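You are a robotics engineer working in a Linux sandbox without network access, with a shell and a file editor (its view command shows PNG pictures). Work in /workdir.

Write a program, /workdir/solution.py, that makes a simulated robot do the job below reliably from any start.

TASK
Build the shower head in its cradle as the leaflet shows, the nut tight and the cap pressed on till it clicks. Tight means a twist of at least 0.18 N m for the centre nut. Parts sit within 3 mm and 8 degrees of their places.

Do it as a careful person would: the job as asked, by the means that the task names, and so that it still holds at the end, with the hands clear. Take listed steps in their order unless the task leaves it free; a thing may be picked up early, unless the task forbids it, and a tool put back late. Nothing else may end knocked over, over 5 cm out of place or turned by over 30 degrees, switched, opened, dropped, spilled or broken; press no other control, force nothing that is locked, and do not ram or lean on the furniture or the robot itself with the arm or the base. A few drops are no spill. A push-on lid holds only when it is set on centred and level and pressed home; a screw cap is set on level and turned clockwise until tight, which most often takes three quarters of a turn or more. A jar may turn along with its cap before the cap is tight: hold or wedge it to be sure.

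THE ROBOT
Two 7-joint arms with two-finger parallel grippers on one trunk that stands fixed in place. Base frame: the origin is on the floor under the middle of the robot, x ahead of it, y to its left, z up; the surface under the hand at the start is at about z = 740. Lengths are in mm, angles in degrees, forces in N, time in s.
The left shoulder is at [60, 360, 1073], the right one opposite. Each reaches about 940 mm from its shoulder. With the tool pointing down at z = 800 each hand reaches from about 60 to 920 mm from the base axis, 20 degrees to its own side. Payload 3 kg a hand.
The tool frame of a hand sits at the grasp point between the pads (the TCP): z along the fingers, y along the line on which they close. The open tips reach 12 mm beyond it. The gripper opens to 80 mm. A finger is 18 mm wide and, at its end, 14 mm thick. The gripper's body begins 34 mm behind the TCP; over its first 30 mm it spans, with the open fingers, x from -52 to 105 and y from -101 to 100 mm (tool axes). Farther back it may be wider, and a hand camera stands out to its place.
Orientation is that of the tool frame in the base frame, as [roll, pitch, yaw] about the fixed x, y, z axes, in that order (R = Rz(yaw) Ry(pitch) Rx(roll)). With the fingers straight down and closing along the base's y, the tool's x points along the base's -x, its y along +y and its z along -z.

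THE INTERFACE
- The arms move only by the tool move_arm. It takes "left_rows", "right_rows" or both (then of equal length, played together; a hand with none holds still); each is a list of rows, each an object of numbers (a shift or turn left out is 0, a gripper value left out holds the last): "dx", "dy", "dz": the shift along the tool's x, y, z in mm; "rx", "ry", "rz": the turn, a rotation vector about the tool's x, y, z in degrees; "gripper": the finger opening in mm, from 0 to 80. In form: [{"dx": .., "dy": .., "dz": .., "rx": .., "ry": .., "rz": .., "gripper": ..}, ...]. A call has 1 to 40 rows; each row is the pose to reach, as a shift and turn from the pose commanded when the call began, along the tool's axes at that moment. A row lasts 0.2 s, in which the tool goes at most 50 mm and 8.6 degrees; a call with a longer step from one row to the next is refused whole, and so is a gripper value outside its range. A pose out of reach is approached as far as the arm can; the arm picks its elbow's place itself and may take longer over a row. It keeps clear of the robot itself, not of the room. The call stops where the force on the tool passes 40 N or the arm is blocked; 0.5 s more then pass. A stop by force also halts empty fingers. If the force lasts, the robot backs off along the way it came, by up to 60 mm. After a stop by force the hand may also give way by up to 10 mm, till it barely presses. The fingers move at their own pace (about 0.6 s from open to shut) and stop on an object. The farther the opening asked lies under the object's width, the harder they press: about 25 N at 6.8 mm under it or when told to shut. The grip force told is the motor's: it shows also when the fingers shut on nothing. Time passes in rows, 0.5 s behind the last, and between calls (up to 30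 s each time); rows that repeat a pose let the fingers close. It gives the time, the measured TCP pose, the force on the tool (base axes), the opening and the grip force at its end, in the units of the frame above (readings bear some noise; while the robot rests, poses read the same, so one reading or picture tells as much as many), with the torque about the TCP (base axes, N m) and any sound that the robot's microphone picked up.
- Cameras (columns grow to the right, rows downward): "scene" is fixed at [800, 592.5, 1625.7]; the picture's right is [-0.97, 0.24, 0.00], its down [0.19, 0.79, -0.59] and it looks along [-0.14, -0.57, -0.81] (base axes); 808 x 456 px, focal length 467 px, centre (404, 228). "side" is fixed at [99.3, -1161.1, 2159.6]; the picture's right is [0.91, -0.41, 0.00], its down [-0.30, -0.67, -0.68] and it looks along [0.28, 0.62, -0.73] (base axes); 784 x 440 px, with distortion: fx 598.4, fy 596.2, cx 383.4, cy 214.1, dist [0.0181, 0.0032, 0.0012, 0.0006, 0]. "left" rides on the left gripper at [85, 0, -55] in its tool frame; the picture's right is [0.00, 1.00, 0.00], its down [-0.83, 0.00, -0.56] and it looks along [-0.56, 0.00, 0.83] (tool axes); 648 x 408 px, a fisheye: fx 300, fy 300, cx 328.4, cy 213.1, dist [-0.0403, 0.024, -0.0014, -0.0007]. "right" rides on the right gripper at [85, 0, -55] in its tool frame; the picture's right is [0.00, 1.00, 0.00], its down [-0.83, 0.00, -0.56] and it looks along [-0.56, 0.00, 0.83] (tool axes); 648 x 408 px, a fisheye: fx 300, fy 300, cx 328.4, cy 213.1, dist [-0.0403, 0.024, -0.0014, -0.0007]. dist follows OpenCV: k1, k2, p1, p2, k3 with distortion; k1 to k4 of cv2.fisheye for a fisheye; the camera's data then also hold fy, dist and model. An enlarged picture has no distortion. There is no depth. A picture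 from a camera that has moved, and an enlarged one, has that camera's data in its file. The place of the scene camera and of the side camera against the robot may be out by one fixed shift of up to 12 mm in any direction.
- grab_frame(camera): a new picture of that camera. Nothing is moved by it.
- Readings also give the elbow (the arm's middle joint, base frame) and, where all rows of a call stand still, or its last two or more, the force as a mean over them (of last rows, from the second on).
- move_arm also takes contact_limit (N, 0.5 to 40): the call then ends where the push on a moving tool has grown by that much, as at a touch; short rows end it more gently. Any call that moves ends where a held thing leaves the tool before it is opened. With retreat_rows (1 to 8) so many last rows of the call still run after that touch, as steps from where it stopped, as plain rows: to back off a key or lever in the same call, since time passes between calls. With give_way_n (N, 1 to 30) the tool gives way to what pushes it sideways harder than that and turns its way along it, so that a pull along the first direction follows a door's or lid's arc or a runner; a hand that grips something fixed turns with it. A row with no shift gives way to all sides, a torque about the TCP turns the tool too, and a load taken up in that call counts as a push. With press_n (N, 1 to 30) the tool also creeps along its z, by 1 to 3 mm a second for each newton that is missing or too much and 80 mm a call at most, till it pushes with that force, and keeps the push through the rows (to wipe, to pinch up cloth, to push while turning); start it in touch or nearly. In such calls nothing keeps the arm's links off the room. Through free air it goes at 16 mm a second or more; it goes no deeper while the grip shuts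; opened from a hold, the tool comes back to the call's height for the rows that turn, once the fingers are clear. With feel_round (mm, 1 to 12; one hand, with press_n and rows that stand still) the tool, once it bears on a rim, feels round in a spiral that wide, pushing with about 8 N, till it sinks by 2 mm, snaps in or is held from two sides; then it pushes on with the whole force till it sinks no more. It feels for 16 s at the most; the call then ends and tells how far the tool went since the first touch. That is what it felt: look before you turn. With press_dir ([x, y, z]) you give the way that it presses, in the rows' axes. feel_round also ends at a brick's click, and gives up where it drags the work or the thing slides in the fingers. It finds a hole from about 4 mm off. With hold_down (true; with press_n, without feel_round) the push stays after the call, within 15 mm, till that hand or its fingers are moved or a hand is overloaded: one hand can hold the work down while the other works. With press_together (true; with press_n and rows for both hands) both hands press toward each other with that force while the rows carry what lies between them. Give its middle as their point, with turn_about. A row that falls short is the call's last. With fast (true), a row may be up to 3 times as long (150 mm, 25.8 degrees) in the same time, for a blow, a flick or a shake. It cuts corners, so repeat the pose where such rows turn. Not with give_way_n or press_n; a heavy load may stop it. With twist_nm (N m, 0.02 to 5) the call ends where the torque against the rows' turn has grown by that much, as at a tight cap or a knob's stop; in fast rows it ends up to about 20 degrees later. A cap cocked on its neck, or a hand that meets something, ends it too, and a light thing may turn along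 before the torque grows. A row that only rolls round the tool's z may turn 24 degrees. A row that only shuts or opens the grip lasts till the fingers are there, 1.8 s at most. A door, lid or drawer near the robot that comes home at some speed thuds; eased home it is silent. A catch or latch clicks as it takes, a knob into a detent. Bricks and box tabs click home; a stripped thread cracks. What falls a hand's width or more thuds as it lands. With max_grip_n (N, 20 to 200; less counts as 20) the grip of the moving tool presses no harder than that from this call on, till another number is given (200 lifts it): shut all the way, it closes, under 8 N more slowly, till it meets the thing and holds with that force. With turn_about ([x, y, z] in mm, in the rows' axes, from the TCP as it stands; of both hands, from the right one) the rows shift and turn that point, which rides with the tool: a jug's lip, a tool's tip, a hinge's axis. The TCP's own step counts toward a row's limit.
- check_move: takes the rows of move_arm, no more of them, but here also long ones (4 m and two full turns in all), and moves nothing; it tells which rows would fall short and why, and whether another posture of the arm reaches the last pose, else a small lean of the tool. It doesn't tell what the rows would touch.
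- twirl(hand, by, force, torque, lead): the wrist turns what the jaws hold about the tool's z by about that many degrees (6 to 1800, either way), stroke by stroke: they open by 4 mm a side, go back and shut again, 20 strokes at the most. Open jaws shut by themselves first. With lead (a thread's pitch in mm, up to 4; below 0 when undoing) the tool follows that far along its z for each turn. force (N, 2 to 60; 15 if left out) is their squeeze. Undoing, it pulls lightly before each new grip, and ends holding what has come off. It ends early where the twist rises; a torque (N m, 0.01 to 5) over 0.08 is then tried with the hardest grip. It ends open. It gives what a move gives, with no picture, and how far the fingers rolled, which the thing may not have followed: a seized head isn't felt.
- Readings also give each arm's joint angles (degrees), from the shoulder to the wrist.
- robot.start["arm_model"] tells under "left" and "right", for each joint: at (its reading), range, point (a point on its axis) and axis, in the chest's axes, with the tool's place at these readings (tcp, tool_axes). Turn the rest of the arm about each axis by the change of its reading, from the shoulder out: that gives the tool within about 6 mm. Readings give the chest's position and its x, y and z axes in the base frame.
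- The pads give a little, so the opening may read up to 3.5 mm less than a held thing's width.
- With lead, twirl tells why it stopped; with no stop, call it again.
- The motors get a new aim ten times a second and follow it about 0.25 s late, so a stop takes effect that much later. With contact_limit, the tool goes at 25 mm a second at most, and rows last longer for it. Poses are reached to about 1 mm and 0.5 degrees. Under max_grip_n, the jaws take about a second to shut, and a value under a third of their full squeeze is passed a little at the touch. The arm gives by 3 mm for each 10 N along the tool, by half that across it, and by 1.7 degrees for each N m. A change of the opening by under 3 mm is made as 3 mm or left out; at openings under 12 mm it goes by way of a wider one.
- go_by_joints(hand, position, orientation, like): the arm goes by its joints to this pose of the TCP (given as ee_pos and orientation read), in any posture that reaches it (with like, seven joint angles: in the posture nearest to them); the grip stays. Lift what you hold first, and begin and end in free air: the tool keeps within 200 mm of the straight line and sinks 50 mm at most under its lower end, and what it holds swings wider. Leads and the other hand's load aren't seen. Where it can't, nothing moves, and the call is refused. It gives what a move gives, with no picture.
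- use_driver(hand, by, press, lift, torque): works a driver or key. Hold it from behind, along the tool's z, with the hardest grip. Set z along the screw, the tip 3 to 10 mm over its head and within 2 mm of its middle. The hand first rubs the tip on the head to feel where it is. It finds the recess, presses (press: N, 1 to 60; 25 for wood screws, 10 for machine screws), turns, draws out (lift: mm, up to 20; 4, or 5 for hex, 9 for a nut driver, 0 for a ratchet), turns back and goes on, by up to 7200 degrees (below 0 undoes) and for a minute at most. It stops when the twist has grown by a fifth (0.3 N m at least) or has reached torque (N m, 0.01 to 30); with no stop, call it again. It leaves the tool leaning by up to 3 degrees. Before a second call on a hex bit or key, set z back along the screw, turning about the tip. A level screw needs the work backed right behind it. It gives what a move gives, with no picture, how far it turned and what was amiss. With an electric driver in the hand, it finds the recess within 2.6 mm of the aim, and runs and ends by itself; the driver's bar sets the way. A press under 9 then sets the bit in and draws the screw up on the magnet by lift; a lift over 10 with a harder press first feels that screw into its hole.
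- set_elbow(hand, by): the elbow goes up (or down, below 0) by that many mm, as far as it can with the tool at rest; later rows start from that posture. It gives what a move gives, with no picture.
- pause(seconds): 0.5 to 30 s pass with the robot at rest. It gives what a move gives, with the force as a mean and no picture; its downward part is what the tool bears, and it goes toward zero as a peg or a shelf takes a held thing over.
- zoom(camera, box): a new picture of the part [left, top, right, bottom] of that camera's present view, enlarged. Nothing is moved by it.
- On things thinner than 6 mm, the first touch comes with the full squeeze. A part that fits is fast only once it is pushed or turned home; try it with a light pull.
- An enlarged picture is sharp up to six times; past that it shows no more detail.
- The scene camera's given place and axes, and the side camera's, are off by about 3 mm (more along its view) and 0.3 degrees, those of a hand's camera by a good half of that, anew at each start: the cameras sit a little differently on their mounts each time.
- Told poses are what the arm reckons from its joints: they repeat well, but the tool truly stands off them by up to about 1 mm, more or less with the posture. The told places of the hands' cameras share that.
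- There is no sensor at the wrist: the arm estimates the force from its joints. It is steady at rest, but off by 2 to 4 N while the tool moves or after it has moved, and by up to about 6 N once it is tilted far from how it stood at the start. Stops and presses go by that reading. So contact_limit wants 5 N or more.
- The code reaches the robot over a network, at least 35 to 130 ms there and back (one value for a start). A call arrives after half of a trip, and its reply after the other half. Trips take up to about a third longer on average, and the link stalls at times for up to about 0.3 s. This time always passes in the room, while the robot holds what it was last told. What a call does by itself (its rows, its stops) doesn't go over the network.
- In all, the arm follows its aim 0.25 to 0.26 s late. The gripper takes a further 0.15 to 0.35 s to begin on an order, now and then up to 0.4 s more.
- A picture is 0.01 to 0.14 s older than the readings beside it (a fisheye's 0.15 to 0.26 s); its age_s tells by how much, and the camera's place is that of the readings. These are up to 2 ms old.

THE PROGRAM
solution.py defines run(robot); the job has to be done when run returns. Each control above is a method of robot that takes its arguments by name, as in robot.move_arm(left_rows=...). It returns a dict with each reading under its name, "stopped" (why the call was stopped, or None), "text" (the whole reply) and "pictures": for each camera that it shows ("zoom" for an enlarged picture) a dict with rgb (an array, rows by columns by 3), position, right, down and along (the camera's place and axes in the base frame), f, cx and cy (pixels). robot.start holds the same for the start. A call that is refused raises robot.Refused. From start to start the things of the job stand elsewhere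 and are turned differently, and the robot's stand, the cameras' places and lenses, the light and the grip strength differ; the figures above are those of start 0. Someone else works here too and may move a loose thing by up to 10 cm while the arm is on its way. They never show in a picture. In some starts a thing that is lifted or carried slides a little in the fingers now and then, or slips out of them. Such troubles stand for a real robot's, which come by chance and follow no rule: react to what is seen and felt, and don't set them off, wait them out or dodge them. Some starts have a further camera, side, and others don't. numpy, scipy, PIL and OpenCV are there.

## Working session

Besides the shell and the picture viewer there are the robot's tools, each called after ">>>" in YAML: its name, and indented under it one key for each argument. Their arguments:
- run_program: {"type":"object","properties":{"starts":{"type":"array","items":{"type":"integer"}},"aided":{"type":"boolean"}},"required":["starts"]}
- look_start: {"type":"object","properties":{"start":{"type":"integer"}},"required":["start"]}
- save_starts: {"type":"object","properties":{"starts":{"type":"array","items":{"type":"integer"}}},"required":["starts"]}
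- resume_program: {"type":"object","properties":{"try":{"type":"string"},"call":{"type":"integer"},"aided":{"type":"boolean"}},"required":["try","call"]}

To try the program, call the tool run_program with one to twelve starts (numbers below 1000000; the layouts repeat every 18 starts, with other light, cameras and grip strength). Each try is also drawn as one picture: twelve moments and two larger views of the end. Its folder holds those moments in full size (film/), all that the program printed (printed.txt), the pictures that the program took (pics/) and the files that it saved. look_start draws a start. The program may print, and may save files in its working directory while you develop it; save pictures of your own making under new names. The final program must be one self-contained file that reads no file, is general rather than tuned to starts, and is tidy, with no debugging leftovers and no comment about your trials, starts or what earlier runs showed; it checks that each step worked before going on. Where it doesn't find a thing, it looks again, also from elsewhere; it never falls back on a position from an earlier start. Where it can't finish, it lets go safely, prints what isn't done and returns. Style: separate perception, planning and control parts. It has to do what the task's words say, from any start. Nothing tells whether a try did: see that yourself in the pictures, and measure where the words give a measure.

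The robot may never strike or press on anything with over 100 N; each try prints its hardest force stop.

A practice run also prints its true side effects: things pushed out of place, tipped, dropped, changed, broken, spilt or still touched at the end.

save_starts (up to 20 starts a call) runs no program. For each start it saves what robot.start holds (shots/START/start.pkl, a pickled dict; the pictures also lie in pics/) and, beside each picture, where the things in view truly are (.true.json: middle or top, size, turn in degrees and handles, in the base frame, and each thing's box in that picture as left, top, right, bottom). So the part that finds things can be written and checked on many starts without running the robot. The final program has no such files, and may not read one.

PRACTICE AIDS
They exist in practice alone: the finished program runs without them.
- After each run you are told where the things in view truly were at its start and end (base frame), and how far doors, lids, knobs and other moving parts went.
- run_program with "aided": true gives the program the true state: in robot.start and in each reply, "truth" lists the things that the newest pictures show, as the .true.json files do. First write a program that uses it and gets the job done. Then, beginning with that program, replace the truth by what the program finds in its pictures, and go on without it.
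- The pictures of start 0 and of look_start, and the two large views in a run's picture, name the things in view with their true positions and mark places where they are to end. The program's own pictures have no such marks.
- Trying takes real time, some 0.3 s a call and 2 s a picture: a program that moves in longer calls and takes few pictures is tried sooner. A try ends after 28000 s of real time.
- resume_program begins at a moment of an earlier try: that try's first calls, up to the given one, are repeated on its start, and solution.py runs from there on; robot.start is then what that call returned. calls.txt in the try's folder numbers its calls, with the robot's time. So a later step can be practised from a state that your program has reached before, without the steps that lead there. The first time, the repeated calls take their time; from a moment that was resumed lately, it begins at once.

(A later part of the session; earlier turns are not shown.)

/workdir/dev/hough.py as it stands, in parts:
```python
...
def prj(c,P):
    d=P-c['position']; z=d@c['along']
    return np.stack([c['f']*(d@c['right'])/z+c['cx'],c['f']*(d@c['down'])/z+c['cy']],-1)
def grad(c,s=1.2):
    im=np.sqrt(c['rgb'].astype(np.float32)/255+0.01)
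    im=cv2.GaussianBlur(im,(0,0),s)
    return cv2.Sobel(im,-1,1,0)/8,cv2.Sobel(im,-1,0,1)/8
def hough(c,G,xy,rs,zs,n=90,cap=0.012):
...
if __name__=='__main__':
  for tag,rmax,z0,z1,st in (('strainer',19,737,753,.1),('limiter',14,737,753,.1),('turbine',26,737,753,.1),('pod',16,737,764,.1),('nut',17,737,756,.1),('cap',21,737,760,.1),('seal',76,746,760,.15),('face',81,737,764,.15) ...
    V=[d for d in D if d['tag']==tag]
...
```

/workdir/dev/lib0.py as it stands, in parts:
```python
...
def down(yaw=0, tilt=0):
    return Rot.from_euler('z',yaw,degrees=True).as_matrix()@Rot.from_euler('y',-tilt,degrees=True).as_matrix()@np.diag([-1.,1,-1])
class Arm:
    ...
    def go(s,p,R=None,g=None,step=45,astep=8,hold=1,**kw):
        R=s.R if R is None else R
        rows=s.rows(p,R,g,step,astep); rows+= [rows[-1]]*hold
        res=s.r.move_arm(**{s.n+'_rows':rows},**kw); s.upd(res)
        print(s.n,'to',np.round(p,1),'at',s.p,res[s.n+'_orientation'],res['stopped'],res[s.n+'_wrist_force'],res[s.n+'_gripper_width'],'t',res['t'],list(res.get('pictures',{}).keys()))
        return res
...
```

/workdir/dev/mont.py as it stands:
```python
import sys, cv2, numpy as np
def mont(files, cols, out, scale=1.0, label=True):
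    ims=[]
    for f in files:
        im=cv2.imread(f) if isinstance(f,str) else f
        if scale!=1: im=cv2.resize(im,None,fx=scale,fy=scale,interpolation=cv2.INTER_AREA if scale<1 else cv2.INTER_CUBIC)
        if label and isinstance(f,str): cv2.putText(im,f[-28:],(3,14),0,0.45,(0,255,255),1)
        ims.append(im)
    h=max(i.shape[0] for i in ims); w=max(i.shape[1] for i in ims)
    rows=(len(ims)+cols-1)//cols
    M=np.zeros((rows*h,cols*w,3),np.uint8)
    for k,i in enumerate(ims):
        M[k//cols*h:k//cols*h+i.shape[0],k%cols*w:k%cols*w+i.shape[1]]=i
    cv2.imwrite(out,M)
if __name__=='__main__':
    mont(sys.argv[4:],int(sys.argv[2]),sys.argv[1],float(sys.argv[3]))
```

View /workdir/view/a.png

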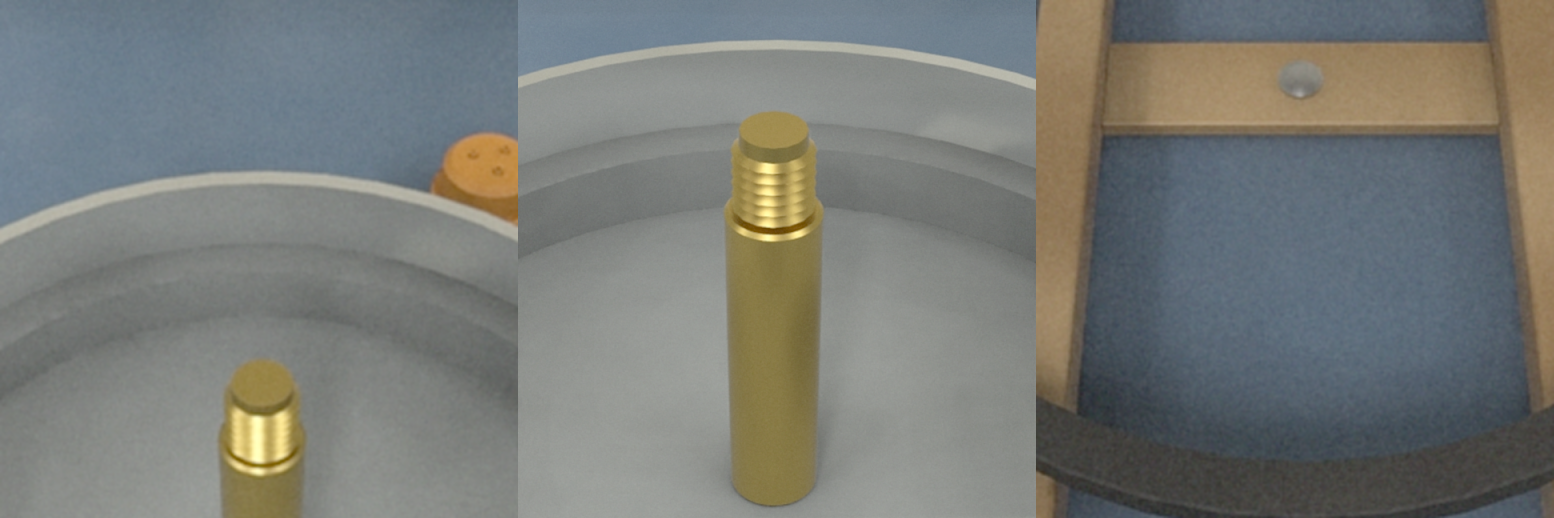

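```bash
cd /workdir; python3 - <<'E'
import sys,glob,cv2,pickle; sys.path.insert(0,'dev')
import numpy as np
from scipy.spatial.transform import Rotation as Rot
np.set_printoptions(precision=2,suppress=True)
D=pickle.load(open('runs/004_start0/geo.pkl','rb'))
for i,d in enumerate(D):
    if d['tag'] in('housing','fingers80','nut','face','cap','strainer'):
        print(i,d['hand'],d['p'],Rot.from_matrix(d['R']).as_euler('xyz',degrees=True),d['R'].T@(d['pic']['position']-d['p']),d['pic']['position']-d['p']-d['R']@[85,0,-55])
for s in range(8):
    d=pickle.load(open(f'shots/{s}/start.pkl','rb'))
    for h in('left','right'):
        R=Rot.from_euler('xyz',d[h+'_orientation'],degrees=True).as_matrix(); c=d['pictures'][h]
        print(s,h,c['position']-d[h+'_ee_pos']-R@[85,0,-55],(R.T@c['along']*100),c['f'],c['cx'],c['cy'],c['rgb'].shape,c.get('dist'),list(d['pictures']) if h=='left' else '')
E
```

```text
0 right [626.9   0.1 915.4] [ 179.9    0.  -179.7] [ 84.8   -0.26 -54.1 ] [ 0.2  -0.26 -0.9 ]
2 right [638.5 -21.1 915.7] [-180.     0.1 -120.1] [ 85.07  -0.24 -54.15] [ 0.18 -0.18 -0.85]
4 right [634.2  19.3 915.7] [179.7   0.3 130.1] [ 84.7   -0.19 -54.65] [ 0.06 -0.35 -0.35]
6 right [658.  -23.5 915.3] [179.7  -0.1 -70. ] [ 85.42   0.05 -54.55] [ 0.09 -0.41 -0.45]
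8 right [600.3  -0.4 905.8] [ 179.9   14.9 -179.6] [ 84.95  -0.13 -54.48] [ 0.18 -0.13 -0.49]
10 right [678.6   0.2 921.6] [179.9 -19.9 179.9] [ 84.47  -0.01 -54.72] [ 0.4  -0.01 -0.45]
12 right [611.2 -21.4 985.9] [ 179.7    0.1 -149.9] [ 84.9   -0.38 -54.45] [ 0.28 -0.27 -0.55]
14 right [ 439.2 -160.6  794.4] [-179.6    0.  -179.9] [ 85.1   -0.03 -54.6 ] [-0.1  -0.04 -0.4 ]
15 right [ 490.3 -160.   806.5] [-180.   -12.3 -179.8] [ 84.54  -0.25 -54.44] [ 0.33 -0.25 -0.65]
22 right [ 672.7 -368.3  842.2] [179.9  -0.2 179.8] [ 84.99  -0.1  -54.6 ] [ 0.01 -0.1  -0.4 ]
24 right [ 749.  -368.4  867.3] [-179.9  -12.2 -179.6] [ 84.84  -0.3  -54.5 ] [ 0.06 -0.3  -0.52]
26 right [ 499.9 -299.7  999.1] [179.7   0.  179.7] [ 84.8   -0.26 -54.4 ] [ 0.2  -0.26 -0.6 ]
29 left [626.4   0.4 915.7] [180.   -0.1 180. ] [ 86.    -0.9  -55.05] [-1.   -0.9   0.05]
31 left [637.6  20.5 915.3] [179.8   0.  119.9] [ 85.1   -1.16 -55.3 ] [-1.06 -0.49  0.3 ]
33 left [634.6 -18.5 916.2] [-179.9   -0.2 -130.1] [ 86.04   0.17 -55.2 ] [-0.8  -0.69  0.2 ]
35 left [658.2  22.7 915.6] [179.8   0.1  70.3] [ 84.1   -0.21 -55.25] [-0.5  -0.78  0.25]
37 left [599.7   0.5 906.1] [-179.9   14.9  179.9] [ 85.5   -0.87 -55.14] [-0.52 -0.86  0.01]
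39 left [678.5  -0.  921.6] [180.  -19.9 179.9] [ 85.83  -0.81 -54.97] [-0.8  -0.81  0.25]
41 left [611.1  21.5 985.2] [-179.8   -0.2  149.8] [ 85.16  -1.51 -55.2 ] [-0.9  -1.23  0.2 ]
43 left [479.   69.5 794.4] [179.7   0.1 179.8] [ 85.7   -0.91 -55.26] [-0.7  -0.91  0.25]
44 left [528.8  70.3 807.7] [-179.6  -12.  -179.8] [ 85.83  -1.23 -55.05] [-0.79 -1.23  0.23]
53 left [732.2 359.5 796.5] [179.9   0.1 180. ] [ 85.6   -0.6  -54.95] [-0.6  -0.6  -0.05]
54 left [782.2 359.1 809.1] [179.8 -12.  180. ] [ 85.82  -0.81 -55.06] [-0.79 -0.81  0.23]
55 left [500.6 299.6 999.7] [-179.8   -0.1 -179.7] [ 85.5   -0.64 -54.95] [-0.5  -0.65 -0.05]
0 left [-0.8 -1.   0. ] [-56.14   0.04  82.75] 300.0 328.4 213.1 (408, 648, 3) [-0.04  0.02 -0.   -0.  ] ['scene', 'right', 'left', 'side']
0 right [ 0.3  -0.2  -0.45] [-56.14   0.05  82.75] 300.0 328.4 213.1 (408, 648, 3) [-0.04  0.02 -0.   -0.  ] 
1 left [0.8 0.4 0.1] [-56.21   0.15  82.71] 300.0 328.4 213.1 (408, 648, 3) [-0.04  0.02 -0.   -0.  ] ['scene', 'right', 'left', 'side']
1 right [ 0.   0.1 -0.4] [-56.29   0.08  82.65] 300.0 328.4 213.1 (408, 648, 3) [-0.04  0.02 -0.   -0.  ] 
2 left [0.7 1.2 0. ] [-56.03   0.01  82.83] 300.0 328.4 213.1 (408, 648, 3) [-0.04  0.02 -0.   -0.  ] ['scene', 'right', 'left', 'side']
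2 right [-0.5   0.15 -0.2 ] [-56.01   0.    82.84] 300.0 328.4 213.1 (408, 648, 3) [-0.04  0.02 -0.   -0.  ] 
3 left [ 0.8  -0.95 -0.05] [-56.11  -0.07  82.78] 300.0 328.4 213.1 (408, 648, 3) [-0.04  0.02 -0.   -0.  ] ['scene', 'right', 'left', 'side']
3 right [ 0.2  0.2 -0.5] [-56.17  -0.04  82.74] 300.0 328.4 213.1 (408, 648, 3) [-0.04  0.02 -0.   -0.  ] 
4 left [-1.2  0.3  0.1] [-56.25   0.03  82.68] 300.0 328.4 213.1 (408, 648, 3) [-0.04  0.02 -0.   -0.  ] ['scene', 'right', 'left', 'side']
4 right [-0.   -0.25 -0.65] [-56.33  -0.02  82.64] 300.0 328.4 213.1 (408, 648, 3) [-0.04  0.02 -0.   -0.  ] 
5 left [-0.7 -1.3 -0.2] [-56.23  -0.01  82.69] 300.0 328.4 213.1 (408, 648, 3) [-0.04  0.02 -0.   -0.  ] ['scene', 'right', 'left', 'side']
5 right [-0.2  0.  -0.5] [-56.16  -0.04  82.74] 300.0 328.4 213.1 (408, 648, 3) [-0.04  0.02 -0.   -0.  ] 
6 left [ 1.4  -0.35  0.  ] [-56.14  -0.03  82.75] 300.0 328.4 213.1 (408, 648, 3) [-0.04  0.02 -0.   -0.  ] ['scene', 'right', 'left', 'side']
6 right [ 0.3  0.4 -0.9] [-56.13   0.02  82.77] 300.0 328.4 213.1 (408, 648, 3) [-0.04  0.02 -0.   -0.  ] 
7 left [ 0.7  -0.9   0.45] [-56.27   0.09  82.66] 300.0 328.4 213.1 (408, 648, 3) [-0.04  0.02 -0.   -0.  ] ['scene', 'right', 'left', 'side']
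7 right [ 0.1  -0.06 -0.65] [-56.25   0.01  82.67] 300.0 328.4 213.1 (408, 648, 3) [-0.04  0.02 -0.   -0.  ] 
```

```bash
cd /workdir; cat > dev/geo.py <<'E'
import sys,glob,cv2,pickle,numpy as np; sys.path.insert(0,'dev')
from scipy.optimize import least_squares
from scipy.spatial.transform import Rotation as Rot
from scipy import ndimage as ndi
from hough import D,prj,grad,hough
np.set_printoptions(precision=2,suppress=True,linewidth=160)
MODE=sys.argv[1] if len(sys.argv)>1 else 'cam'
def cam(d,e):
    c=dict(d['pic']); M=np.array([c[k] for k in('right','down','along')]).T
    pos=c['position'] if MODE=='cam' else d['p']+d['R']@[85,0,-55]
    c['position']=pos+d['R']@e[:3]; M=M@Rot.from_rotvec(e[3:6],degrees=True).as_matrix()
    c['right'],c['down'],c['along']=M.T
    return c
def match(c,G,P,T,w):
    u=prj(c,P); t=prj(c,P+.01*T)-u; t/=np.linalg.norm(t,axis=1,keepdims=True); n=np.c_[t[:,1],-t[:,0]]
    s=np.arange(-w,w+.01,.25); q=u[:,None]+s[None,:,None]*n[:,None]
    gx=cv2.remap(G[0],q[...,0].astype('f'),q[...,1].astype('f'),cv2.INTER_CUBIC); gy=cv2.remap(G[1],q[...,0].astype('f'),q[...,1].astype('f'),cv2.INTER_CUBIC)
    g=np.linalg.norm(gx*n[:,0,None,None]+gy*n[:,1,None,None],axis=-1)
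    k=g.argmax(1); ok=(k>0)&(k<len(s)-1)&(g.max(1)>0.004)
    return ok,q[np.arange(len(P)),k],n
A=np.linspace(0,2*np.pi,72,endpoint=False); U=np.c_[np.cos(A),np.sin(A),0*A]; T=np.c_[-np.sin(A),np.cos(A),0*A]
def calib(hand):
    V=[d for d in D if d['hand']==hand and d['tag'] in('housing','post')]
    G=[grad(d['pic']) for d in V]
    x=np.array([0,0,0,0,0,0,650,0,4,846,78,815,66,800.])
    def pts(x,k): return np.array([x[6],x[7],x[9+2*k]])+x[8+2*k]*U
    for it,w in enumerate((25,16,10,6,4,3,3)):
        M=[]
        for d,g in zip(V,G):
            c=cam(d,x)
            for k in ((0,) if d['tag']=='post' else (1,2)):
                if it<2 and k: continue
                ww=w if k==0 else min(w,5)
                ok,q,n=match(c,g,pts(x,k),T,ww)
                far=(U[:,:2]@(np.array([650,0])-c['position'][:2]))>0
                if k==2 or it<2: ok&=far
                if k==1: ok&=far
                M.append((d,k,ok,q,n))
        def res(x):
            r=[(((prj(cam(d,x),pts(x,k))-q)*n).sum(1)[ok])*190/d['pic']['f'] for d,k,ok,q,n in M]
            pri=[x[:3]/20,x[3:6]/2,[(x[8]-4)*(3 if it<3 else 0)],(x[10:]-[78,815,66,800])*.01]
            if it<2: pri+=[x[3:6]*5]
            return np.concatenate(r+pri)
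        o=least_squares(res,x,loss='soft_l1',f_scale=.1); x=o.x
    print(hand,x,np.median(np.abs(o.fun)),np.percentile(np.abs(o.fun),90))
    return x
if __name__=='__main__':
    X={h:calib(h) for h in('right','left')}
    pickle.dump(X,open('dev/cal_%s.pkl'%MODE,'wb'))
E
python3 dev/geo.py cam; python3 dev/geo.py tool
```

```text
right [ -1.87  -1.79   1.84  -0.14  -0.04  -0.24 650.28  -1.38   4.01 844.74  77.8  813.61  65.86 799.67] 0.08678746576551247 0.26477965586688046
left [  4.12  -0.63  -5.04  -0.01   0.16  -0.16 648.76  -1.62   3.99 846.64  77.88 815.34  65.96 801.42] 0.08007371364525641 0.20106891318926487
right [ -1.34  -1.7    1.73  -0.31  -0.05  -0.24 650.19  -1.     4.04 845.54  77.74 814.81  65.83 800.82] 0.09058840591674487 0.2430953852317432
left [  2.54   0.37  -3.47   0.13  -0.13   0.14 649.56  -0.77   3.98 846.09  77.22 814.85  65.35 801.11] 0.08060386698817731 0.2435649974948903
```

```bash
cd /workdir; cat > dev/h2.py <<'E'
import sys; sys.path.insert(0,'dev')
from geo import *
X=pickle.load(open('dev/cal_cam.pkl','rb'))
x=X['right']
V=[d for d in D if d['hand']=='right' and d['tag']=='housing']
rs=np.arange(62,81,.1); zs=np.arange(784,819,.1)
H=np.mean([hough(cam(d,x),grad(d['pic'],1.0),x[6:8],rs,zs,cap=.006) for d in V],0)
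V=[d for d in D if d['hand']=='right' and d['tag']=='post']
rs2=np.arange(3,7.5,.1); zs2=np.arange(814,849,.1)
H2=np.mean([hough(cam(d,x),grad(d['pic'],1.0),x[6:8],rs2,zs2,cap=.006) for d in V],0)
for h,r,z in((H,rs,zs),(H2,rs2,zs2)):
    mx=(ndi.maximum_filter(h,5)==h)
    print(' '.join('(%.1f,%.1f:%.2f)'%(b,c,a) for a,b,c in sorted([(h[i,j],r[j],z[i]) for i,j in zip(*np.nonzero(mx))],reverse=True)[:14]))
im=np.c_[H,H2][::-1]; im=cv2.applyColorMap((im/im.max()*255).astype(np.uint8),cv2.COLORMAP_TURBO)
cv2.imwrite('view/a.png',cv2.resize(im,None,fx=2,fy=2))
E
python3 dev/h2.py
```

```text
(78.0,813.2:0.87) (77.5,814.0:0.83) (74.4,813.7:0.82) (65.9,799.5:0.69) (75.0,799.0:0.64) (73.3,817.3:0.58) (74.8,816.2:0.56) (78.8,791.7:0.50) (63.6,789.7:0.50) (77.8,787.1:0.50) (78.1,786.9:0.49) (75.3,796.4:0.49) (77.0,810.6:0.49) (72.3,802.1:0.48)
(4.0,844.8:0.67) (6.0,833.1:0.55) (5.7,834.1:0.51) (4.6,843.7:0.48) (5.0,834.4:0.44) (5.4,834.9:0.42) (4.6,832.4:0.39) (4.5,833.5:0.38) (4.1,833.0:0.36) (5.1,831.7:0.35) (5.0,842.1:0.29) (3.3,831.9:0.28) (5.2,840.8:0.25) (6.1,831.1:0.24)
```

View /workdir/view/a.png

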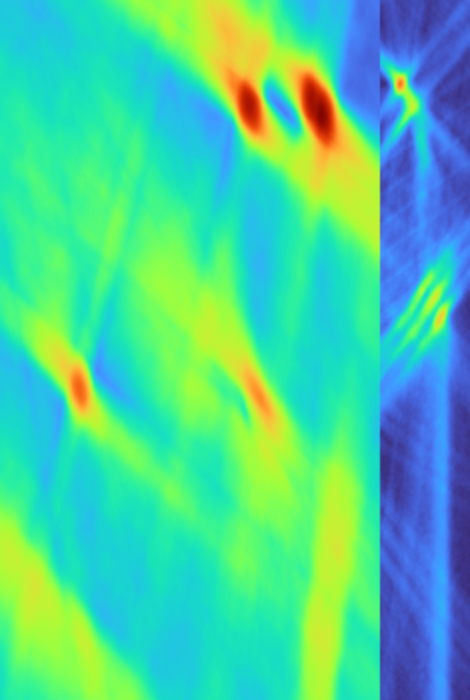

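```bash
cd /workdir; mkdir -p dev/src; cat > dev/src/10_base.py <<'E'
"""Assemble a shower head in its cradle with a two-armed robot.

Sections: geometry, part models, perception, planning, control, the job.
Lengths are in mm, angles in degrees, forces in N.  A pose is a 4 x 4 matrix;
the frame of a part lies in the middle of its underside, z along its axis.
"""
import math
from dataclasses import dataclass, field

import cv2
import numpy as np
from scipy import ndimage
from scipy.spatial.transform import Rotation


# ------------------------------------------------------------------ geometry

UP = np.array([0.0, 0.0, 1.0])


def pose(position=(0, 0, 0), rotation=None):
    matrix = np.eye(4)
    matrix[:3, 3] = position
    if rotation is not None:
        matrix[:3, :3] = rotation
    return matrix


def turn(vector):
    """Rotation matrix of a rotation vector."""
    return Rotation.from_rotvec(np.array(vector, float), degrees=True).as_matrix()


def turn_vector(rotation):
    return Rotation.from_matrix(rotation).as_rotvec(degrees=True)


def inverse(frame):
    return pose(-frame[:3, :3].T @ frame[:3, 3], frame[:3, :3].T)


def apply(frame, points):
    return np.asarray(points, float) @ frame[:3, :3].T + frame[:3, 3]


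def shifted(frame, shift):
    return pose(shift) @ frame


def raised(frame, height):
    return shifted(frame, UP * height)


def upright(position, yaw=0.0):
    return pose(position, turn(UP * yaw))


def wrap(angle, period=360.0):
    return (angle + period / 2) % period - period / 2


def heading(vector):
    return math.degrees(math.atan2(vector[1], vector[0]))


def direction(angle):
    return np.array([math.cos(math.radians(angle)), math.sin(math.radians(angle)), 0.0])


def yaw_of(frame):
    return heading(frame[:3, 0])


def tilt_of(frame):
    return math.degrees(math.acos(np.clip(frame[2, 2], -1, 1)))


def apart(a, b):
    """Horizontal distance between the origins of two poses."""
    return float(np.linalg.norm(a[:2, 3] - b[:2, 3]))


def pointing(yaw, lean=0.0):
    """Tool rotation with the fingers down, the hand camera facing `yaw`,
    and the fingers swung toward `yaw` by `lean`."""
    return turn(UP * yaw) @ turn([0, -lean, 0]) @ np.diag([-1.0, 1.0, -1.0])
E
cat > dev/src/30_fit.py <<'E'


# ---------------------------------------------------------------- perception

class View:
    """A picture with the pose and the lens of its camera."""

    def __init__(self, picture, frame):
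        self.rgb = np.asarray(picture["rgb"])
        self.frame = frame
        self.eye = frame[:3, 3]
        self.focal = np.array([picture["f"], picture.get("fy", picture["f"])], float)
        self.centre = np.array([picture["cx"], picture["cy"]], float)
        self.model = picture.get("model")
        self.distortion = picture.get("dist")
        self.size = np.array(self.rgb.shape[1::-1])
        self._gradients = {}

    def project(self, points):
        local = (np.asarray(points, float) - self.eye) @ self.frame[:3, :3]
        depth = local[..., 2:]
        if self.model == "fisheye":
            radius = np.maximum(np.linalg.norm(local[..., :2], axis=-1, keepdims=True), 1e-9)
            angle = np.arctan2(radius, depth)
            bent = angle * np.polyval([*self.distortion[3::-1], 1.0], angle ** 2)
            plane = local[..., :2] * bent / radius
        else:
            plane = local[..., :2] / np.maximum(depth, 1e-3)
        return plane * self.focal + self.centre

    def contains(self, pixels, margin=3):
        return np.all((pixels > margin) & (pixels < self.size - 1 - margin), axis=-1)

    def scale(self, point):
        """Pixels per mm at a point."""
        return self.focal[0] / max(np.linalg.norm(point - self.eye), 1.0)

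    def edge_strength(self, pixels, normals, blur):
        """Contrast across the normals, less the contrast along the edge."""
        blur = round(blur, 1)
        if blur not in self._gradients:
            smooth = cv2.GaussianBlur(np.sqrt(self.rgb.astype(np.float32) / 255 + 0.02), (0, 0), blur)
            self._gradients[blur] = [cv2.Sobel(smooth, -1, *axis) * (blur / 8)
                                     for axis in ((1, 0), (0, 1))]
        gx, gy = (sample(image, pixels) for image in self._gradients[blur])
        nx, ny = normals[..., :1], normals[..., 1:]
        across = np.linalg.norm(gx * nx + gy * ny, axis=-1)
        along = np.linalg.norm(gx * ny - gy * nx, axis=-1)
        return np.maximum(across - 1.5 * along, 0.0)


def sample(image, pixels):
    """Interpolated values of an image at an array of pixel places of any shape."""
    flat = np.asarray(pixels, np.float32).reshape(-1, 2)
    count, width = len(flat), 1024
    flat = np.pad(flat, ((0, -count % width + width), (0, 0))).reshape(-1, width, 2)
    values = cv2.remap(image, flat, None, cv2.INTER_LINEAR)
    return values.reshape(-1, *image.shape[2:])[:count].reshape(*pixels.shape[:-1], *image.shape[2:])
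E
cat > dev/meas.py <<'E'
import sys,pickle,numpy as np,cv2
exec(open('dev/src/10_base.py').read()); exec(open('dev/src/30_fit.py').read())
from scipy.optimize import least_squares
np.set_printoptions(precision=2,suppress=True,linewidth=170)
D=pickle.load(open('runs/004_start0/geo.pkl','rb'))
MODE=sys.argv[1]
def frame(d,e):
    c=d['pic']; M=np.array([c[k] for k in('right','down','along')]).T
    pos=c['position'] if MODE=='cam' else d['p']+d['R']@[85,0,-55]
    return pose(pos+d['R']@e[:3],M@turn(e[3:6]))
for d in D: d['v']=View(d['pic'],frame(d,np.zeros(6)))
def setf(d,e): d['v'].frame=frame(d,e); d['v'].eye=d['v'].frame[:3,3]; return d['v']
A=np.linspace(0,2*np.pi,96,endpoint=False); U=np.c_[np.cos(A),np.sin(A),0*A]; T=np.c_[-np.sin(A),np.cos(A),0*A]
def match(v,P,T,w,blur=1.0):
    u=v.project(P); t=v.project(P+.01*T)-u; t/=np.linalg.norm(t,axis=1,keepdims=True); n=np.c_[t[:,1],-t[:,0]]
    s=np.arange(-w,w+.01,.2); q=u[:,None]+s[None,:,None]*n[:,None]
    g=v.edge_strength(q,n[:,None],blur); g=ndimage.gaussian_filter1d(g,2,axis=1,mode='nearest')
    k=g.argmax(1); ok=(k>0)&(k<len(s)-1)&(g.max(1)>0.004)&v.contains(u)
    return ok,q[np.arange(len(P)),k],n
def calib(hand,x0):
    V=[d for d in D if d['hand']==hand and d['tag'] in('housing','post')]
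    x=np.array(x0+[4,846,77.8,814.6,66,800.7,74.5,815])
    def pts(x,k): return np.array([x[6],x[7],x[9+2*k]])+x[8+2*k]*U
    for it,w in enumerate((20,14,8,6,4,3,3,2,2,2)):
        M=[]
        for d in V:
            v=setf(d,x)
            for k in ((0,) if d['tag']=='post' else (1,2,3)):
                if it<2 and k: continue
                ok,q,n=match(v,pts(x,k),T,w if k==0 else min(w,3))
                far=(U[:,:2]@(np.array([650,0])-v.eye[:2]))>-30
                if k==2 or it<2: ok&=far
                M.append((d,k,ok,q,n))
        def res(x):
            r=[(((setf(d,x).project(pts(x,k))-q)*n).sum(1)[ok])*190/d['pic']['f'] for d,k,ok,q,n in M]
            pri=[x[:3]/5,x[3:6]/2,[(x[8]-4)*(3 if it<3 else 0),(x[9]-846)*(3 if it<4 else 0)],(x[10:]-[77.8,814.6,66,800.7,74.5,815])*(1 if it<4 else .01)]
            if it<2: pri+=[x[3:6]*5]
            return np.concatenate(r+pri)
        o=least_squares(res,x,loss='soft_l1',f_scale=.1); x=o.x
    print(hand,x,np.median(np.abs(o.fun)).round(3),np.percentile(np.abs(o.fun),90).round(3))
    # per view translation
    for i in range(0,len(V),2):
        m=[a for a in M if a[0] is V[i] or a[0] is V[i+1]]
        o=least_squares(lambda t:np.concatenate([(((setf(d,x).project(pts(x,k)+t)-q)*n).sum(1)[ok])*190/d['pic']['f'] for d,k,ok,q,n in m]),np.zeros(3),loss='soft_l1',f_scale=.1)
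        print('    ',o.x,np.median(np.abs(o.fun)).round(3))
    return x
if __name__=='__main__':
    X={'right':calib('right',[-1.5,-1,1.5,0,0,0,650,0]),'left':calib('left',[0,1,-1,0,0,0,650,0])}
    pickle.dump(X,open('dev/cal_%s.pkl'%MODE,'wb'))
E
python3 dev/meas.py cam; python3 dev/meas.py tool
```

```text
right [ -0.85  -2.92   0.93  -0.3    0.3   -0.82 650.29  -1.38   4.02 845.2   74.86 814.17  66.18 800.24  74.71 814.36] 0.105 0.288
     [ 0.01 -0.12 -0.3 ] 0.061
     [ 0.08 -0.08  0.09] 0.053
     [ 0.01 -0.06 -0.13] 0.076
     [ 0.04 -0.21  0.24] 0.055
     [ 0.12 -0.26 -0.01] 0.087
     [0.07 0.26 0.16] 0.09
     [ 0.06  0.14 -0.22] 0.045
left [  3.67  -0.68  -5.08   0.09   0.2   -0.22 648.74  -1.53   3.96 846.73  77.92 815.18  65.95 801.35  74.36 815.52] 0.067 0.212
     [-0.06 -0.09  0.06] 0.071
     [-0.02  0.21  0.16] 0.055
     [-0.07  0.03  0.06] 0.048
     [-0.05 -0.03 -0.03] 0.082
     [ 0.2  -0.14 -0.16] 0.058
     [ 0.02  0.04 -0.03] 0.086
     [ 0.09 -0.07 -0.11] 0.045
right [ -2.33  -0.94   2.32  -0.17  -0.26   0.   650.2   -1.04   3.95 845.53  77.7  814.25  65.68 800.53  74.13 814.55] 0.103 0.282
     [-0.02 -0.04  0.  ] 0.05
     [ 0.   -0.08  0.26] 0.075
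     [ 0.17 -0.07 -0.38] 0.075
     [-0.03 -0.11  0.14] 0.089
     [ 0.28 -0.38 -0.26] 0.054
     [ 0.01  0.18 -0.1 ] 0.085
     [-0.06 -0.07  0.07] 0.052
left [  3.25   0.71  -3.84   0.05  -0.21   0.21 649.53  -0.77   3.97 846.    77.55 814.71  65.6  800.98  73.99 815.07] 0.067 0.258
     [ 0.08 -0.04  0.09] 0.068
     [ 0.15 -0.04 -0.05] 0.06
     [-0.05 -0.07  0.02] 0.055
     [-0.25  0.03 -0.09] 0.137
     [-0.05 -0.06  0.01] 0.047
     [-0.    0.07 -0.11] 0.097
     [-0.05  0.11  0.16] 0.05
```

```bash
cd /workdir; cat > dev/meas2.py <<'E'
import sys; sys.argv=['x','tool']
exec(open('dev/meas.py').read().split("if __name__")[0])
def bundle(V,x0,circles,free_cam,ws,fixr=(),label='',prior=0.02):
    # x: cam6, xy, then (r,z)*; circles: (r,z,tags,vis)
    x=np.array(list(x0)+[v for c in circles for v in c[:2]],float); xi=x.copy()
    def pts(x,k): return np.array([x[6],x[7],x[9+2*k]])+x[8+2*k]*U
    for it,w in enumerate(ws):
        M=[]
        for d in V:
            v=setf(d,x)
            for k,c in enumerate(circles):
                if c[2] and d['tag'] not in c[2]: continue
                ok,q,n=match(v,pts(x,k),T,w*v.scale(pts(x,k).mean(0)))
                e=x[6:8]-v.eye[:2]; side=U[:,:2]@e/np.linalg.norm(e)
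                if c[3]=='far': ok&=side>-0.2
                if c[3]=='near': ok&=(side<-0.2)&(np.linalg.norm(e)>c[0]*1.5)
                M.append((d,k,ok,q,n))
        def res(x):
            r=[(((setf(d,x).project(pts(x,k))-q)*n).sum(1)[ok])/d['v'].scale(pts(xi,k).mean(0)) for d,k,ok,q,n in M]
            pw=np.full(len(x)-8,prior if it>1 else 3.)
            for f in fixr: pw[f]=30
            return np.concatenate(r+[(x[:6]-xi[:6])*(np.array([.05]*3+[.5]*3) if free_cam else 100),(x[8:]-xi[8:])*pw])
        o=least_squares(res,x,loss='soft_l1',f_scale=.07); x=o.x
    print(label,x[:8] if free_cam else x[6:8],x[8:].reshape(-1,2).round(2).tolist(),np.median(np.abs(o.fun)).round(3))
    return x
if __name__=='__main__':
  X={}
  HC=[(4,846,('post',),'all'),(74.4,815,('housing',),'all'),(77.7,814.7,('housing',),'all'),(65.9,801,('housing',),'far'),(5.9,834.3,('post',),'near')]
  for h,x0 in(('right',[-2.33,-0.94,2.32,-0.17,-0.26,0.,650.2,-1.04]),('left',[3.25,0.71,-3.84,0.05,-0.21,0.21,649.53,-0.77])):
    X[h]=bundle([d for d in D if d['hand']==h and d['tag'] in('housing','post')],x0,HC,True,(.8,.6,.5,.4,.3,.3,.3),fixr=(2,),label=h)
  pickle.dump(X,open('dev/cal2.pkl','wb'))
  def hough(V,xy,rs,zs,blur=1.0):
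    R,Z=np.meshgrid(rs,zs); H=0
    for d in V:
        v=setf(d,X[d['hand']]); P=np.stack([xy[0]+R[...,None]*U[::2,0],xy[1]+R[...,None]*U[::2,1],Z[...,None]+0*A[::2]],-1)
        u=v.project(P); t=np.roll(u,1,2)-np.roll(u,-1,2); t/=np.linalg.norm(t,axis=-1,keepdims=True)
        g=v.edge_strength(u,np.stack([t[...,1],-t[...,0]],-1),blur); H=H+(g/(g+.008)).mean(-1)
    return H/len(V)
  from scipy.optimize import minimize
  for tag,r0,rmax,z0,z1 in (('strainer',5,19,738,752),('limiter',5,14,738,752),('turbine',11,26,738,752),('pod',8,16,738,763),('nut',4,17,738,755),('cap',14,21,738,759),('seal',62,76,748,759),('face',72,80,738,756),('facehub',5,21,749,763),('carrier',70,76,748,757),('carrierhub',5,14,752,768)):
    V=[d for d in D if d['tag']==tag]; P=np.array(V[0]['P'][:2],float)
    rs=np.arange(r0,rmax,.1); zs=np.arange(z0,z1,.1)
    c=lambda x,k,b:-hough(V,x,rs[::k],zs[::k],b).max()
    best=min((c(P+[dx,dy],3,2.5),dx,dy) for dx in np.arange(-1.8,1.9,.6) for dy in np.arange(-1.8,1.9,.6))
    o=minimize(c,P+best[1:],args=(2,1.5),method='Nelder-Mead',options=dict(initial_simplex=P+best[1:]+np.array([[0,0],[.3,0],[0,.3]]),xatol=.03,maxfev=40))
    H=hough(V,o.x,rs,zs); mx=(ndimage.maximum_filter(H,5)==H)
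    pk=sorted([(H[i,j],rs[j],zs[i]) for i,j in zip(*np.nonzero(mx))],reverse=True)[:8]
    print(tag,o.x-P,' '.join('(%.1f,%.1f:%.2f)'%(r,z,h) for h,r,z in pk))
E
time python3 dev/meas2.py
```

```text
right [ -1.96  -1.85   1.7   -0.2   -0.01  -0.39 650.23  -1.04] [[3.97, 845.76], [74.4, 814.68], [78.0, 814.35], [65.67, 801.13], [6.13, 835.79]] 0.091
left [  4.     0.68  -4.73  -0.02  -0.22   0.22 649.58  -0.82] [[3.99, 846.34], [74.39, 815.25], [77.97, 814.97], [65.92, 801.18], [5.97, 834.74]] 0.071
strainer [-0.28 -0.64] (6.5,748.6:0.88) (17.0,748.2:0.86) (6.5,740.9:0.42) (17.4,745.7:0.42) (17.6,744.9:0.41) (6.1,743.6:0.38) (18.3,742.4:0.35) (17.0,740.1:0.34)
limiter [-0.12 -0.92] (6.6,747.4:0.91) (12.6,747.0:0.82) (12.2,747.4:0.64) (12.7,744.9:0.44) (12.9,744.1:0.40) (6.6,739.7:0.40) (12.7,739.2:0.37) (6.2,742.2:0.31)
turbine [-0.85 -0.76] (12.6,748.8:0.89) (16.6,748.3:0.77) (24.1,740.9:0.66) (16.2,748.8:0.64) (24.3,740.2:0.62) (24.2,739.8:0.61) (12.4,740.6:0.60) (12.3,741.8:0.51)
pod [-0.22 -1.19] (11.8,758.0:0.76) (14.0,750.1:0.70) (10.0,759.9:0.57) (14.1,749.1:0.50) (13.5,750.7:0.40) (14.0,741.1:0.40) (14.3,748.0:0.37) (14.0,740.2:0.35)
nut [-0.55  0.04] (5.4,751.9:0.90) (15.0,751.4:0.84) (14.7,751.9:0.72) (15.1,750.3:0.57) (15.4,749.0:0.45) (15.5,748.6:0.43) (5.2,749.9:0.33) (5.2,749.5:0.32)
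cap [-0.19 -0.87] (19.0,754.3:0.66) (19.3,753.3:0.46) (19.5,752.5:0.38) (19.0,751.7:0.32) (18.9,751.4:0.32) (16.9,756.3:0.31) (18.4,756.7:0.26) (18.0,757.8:0.26)
seal [ 0.53 -0.6 ] (73.9,754.0:0.83) (67.0,754.7:0.78) (73.4,755.1:0.77) (66.9,749.4:0.76) (68.1,748.0:0.64) (63.3,758.0:0.47) (62.8,758.4:0.46) (64.5,757.1:0.46)
face [-0.42 -0.5 ] (78.0,748.7:0.89) (77.3,749.9:0.87) (78.9,752.7:0.31) (78.4,754.3:0.29) (79.5,754.2:0.26) (79.0,755.9:0.24) (79.2,755.3:0.24) (79.9,751.2:0.20)
facehub [-0.76 -0.49] (6.7,759.2:0.93) (19.0,758.0:0.72) (18.0,759.2:0.63) (19.2,757.1:0.50) (6.0,751.8:0.39) (19.2,754.5:0.38) (19.1,755.3:0.38) (19.1,750.8:0.38)
carrier [-0.21 -1.23] (73.7,753.0:0.94) (74.6,756.8:0.22) (73.2,748.0:0.22) (75.0,755.1:0.22) (71.2,748.0:0.11) (70.0,748.0:0.10) (70.3,749.0:0.09) (70.3,749.5:0.08)
carrierhub [-0.38 -0.99] (6.7,764.6:0.90) (12.0,763.5:0.56) (11.0,764.6:0.52) (5.9,758.1:0.40) (5.6,755.5:0.40) (6.4,756.2:0.39) (6.4,761.2:0.39) (11.8,762.4:0.38)
real	0m37.332s
user	0m39.954s
sys	0m2.252s
```

```bash
cd /workdir; cat > dev/meas3.py <<'E'
import sys; sys.argv=['x','tool']
exec(open('dev/meas.py').read().split("if __name__")[0])
from scipy.optimize import minimize
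X=pickle.load(open('dev/cal2.pkl','rb'))
def hough(V,cs,rs,zs,blur=1.0):
    R,Z=np.meshgrid(rs,zs); H=0
    for d in V:
      v=setf(d,X[d['hand']])
      for xy in cs:
        P=np.stack([xy[0]+R[...,None]*U[::4,0],xy[1]+R[...,None]*U[::4,1],Z[...,None]+0*A[::4]],-1)
        u=v.project(P); t=np.roll(u,1,2)-np.roll(u,-1,2); t/=np.linalg.norm(t,axis=-1,keepdims=True)
        g=v.edge_strength(u,np.stack([t[...,1],-t[...,0]],-1),blur); H=H+(g/(g+.008)).mean(-1)
    return H/len(V)/len(cs)
for tag,c0,rs,zs in(('carrier',(768.7,181.9),np.arange(4,19,.1),np.arange(751,760,.1)),('face',(709.4,-369.5),np.arange(11,15,.1),np.arange(744,752,.1))):
    V=[d for d in D if d['tag']==tag]
    cs=lambda p:[np.array(c0)+p[2:]+p[0]*direction(p[1]+60*k)[:2] for k in range(6)]
    r1,z1=([5,14.6,17],[753,757]) if tag=='carrier' else ([12.5,13.2],[750])
    b=max((hough(V,cs(np.array([R,y,0,0])),r1,z1,2.5).max(),R,y) for R in np.arange(44,53,1) for y in np.arange(0,60,1.5))
    o=minimize(lambda p:-hough(V,cs(p),rs[::3],zs[::4],1.3).max(),[b[1],b[2],0,0],method='Nelder-Mead',options=dict(initial_simplex=np.array([b[1],b[2],0,0])+np.r_[np.zeros((1,4)),np.eye(4)*.5],maxfev=90))
    H=hough(V,cs(o.x),rs,zs); mx=(ndimage.maximum_filter(H,5)==H)
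    pk=sorted([(H[i,j],rs[j],zs[i]) for i,j in zip(*np.nonzero(mx))],reverse=True)[:8]
    print(tag,o.x,' '.join('(%.1f,%.1f:%.2f)'%(r,z,h) for h,r,z in pk))
V=[d for d in D if d['tag']=='post' and d['hand']=='left']
rs=np.arange(5,7,.1); zs=np.arange(780,795,.1)
H=hough(V,[X['left'][6:8]],rs,zs); i,j=np.unravel_index(H.argmax(),H.shape); print('post foot',rs[j],zs[i],H.max())
V=[d for d in D if d['tag']=='housing' and d['hand']=='left']
rs=np.arange(64,68,.1); zs=np.arange(780,795,.1)
H=hough(V,[X['left'][6:8]],rs,zs); i,j=np.unravel_index(H.argmax(),H.shape); print('floor',rs[j],zs[i],H.max())
rs=np.arange(60,90,.2); zs=np.arange(738,790,.2)
H=hough(V,[X['left'][6:8]],rs,zs); mx=(ndimage.maximum_filter(H,9)==H)
print(' '.join('(%.1f,%.1f:%.2f)'%(r,z,h) for h,r,z in sorted([(H[i,j],rs[j],zs[i]) for i,j in zip(*np.nonzero(mx))],reverse=True)[:8]))
E
time python3 dev/meas3.py
cat dev/lib0.py > solution.py; cat >> solution.py <<'E'
import pickle
DATA=[]
def shot(robot,A,box=None):
    z=robot.grab_frame(camera=A.n)['pictures'][A.n] if box is None else robot.zoom(camera=A.n,box=box)['pictures']['zoom']
    DATA.append(dict(hand=A.n,p=A.p.copy(),R=A.R.copy(),pic=z,box=box))
def run(robot):
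    L=Arm(robot,'left'); R=Arm(robot,'right')
    L.go([400,450,1100],down(0))
    for A,sg in((R,-1),(L,1)):
        for x,y in((560,380),(560,60),(760,380),(730,120)):
            A.go([x,y*sg,1040],down(0,-18 if x<700 else -8),hold=2)
            shot(robot,A)
        A.go([400,450*sg,1100],down(0))
    pickle.dump(DATA,open('survey.pkl','wb'))
E
```

```text
carrier [46.13 26.52  0.01 -0.15] (4.9,753.8:0.96) (14.6,758.0:0.89) (16.5,757.1:0.78) (16.5,757.7:0.77) (13.4,753.5:0.61) (15.0,751.2:0.60) (13.3,754.4:0.60) (16.7,754.1:0.59)
face [46.04 16.05 -0.   -0.09] (12.6,750.0:0.93) (12.1,747.7:0.80) (11.2,745.5:0.36)
post foot 5.899999999999997 789.1000000000021 0.40847622437925857
floor 67.29999999999981 785.4000000000012 0.37541147777007067
(78.0,788.2:0.47) (77.8,786.2:0.43) (82.2,744.2:0.39) (82.4,748.8:0.39) (82.2,742.8:0.39) (82.2,745.4:0.39) (67.2,785.4:0.38) (82.2,740.0:0.37)
real	0m8.454s
user	0m8.246s
sys	0m0.469s
```

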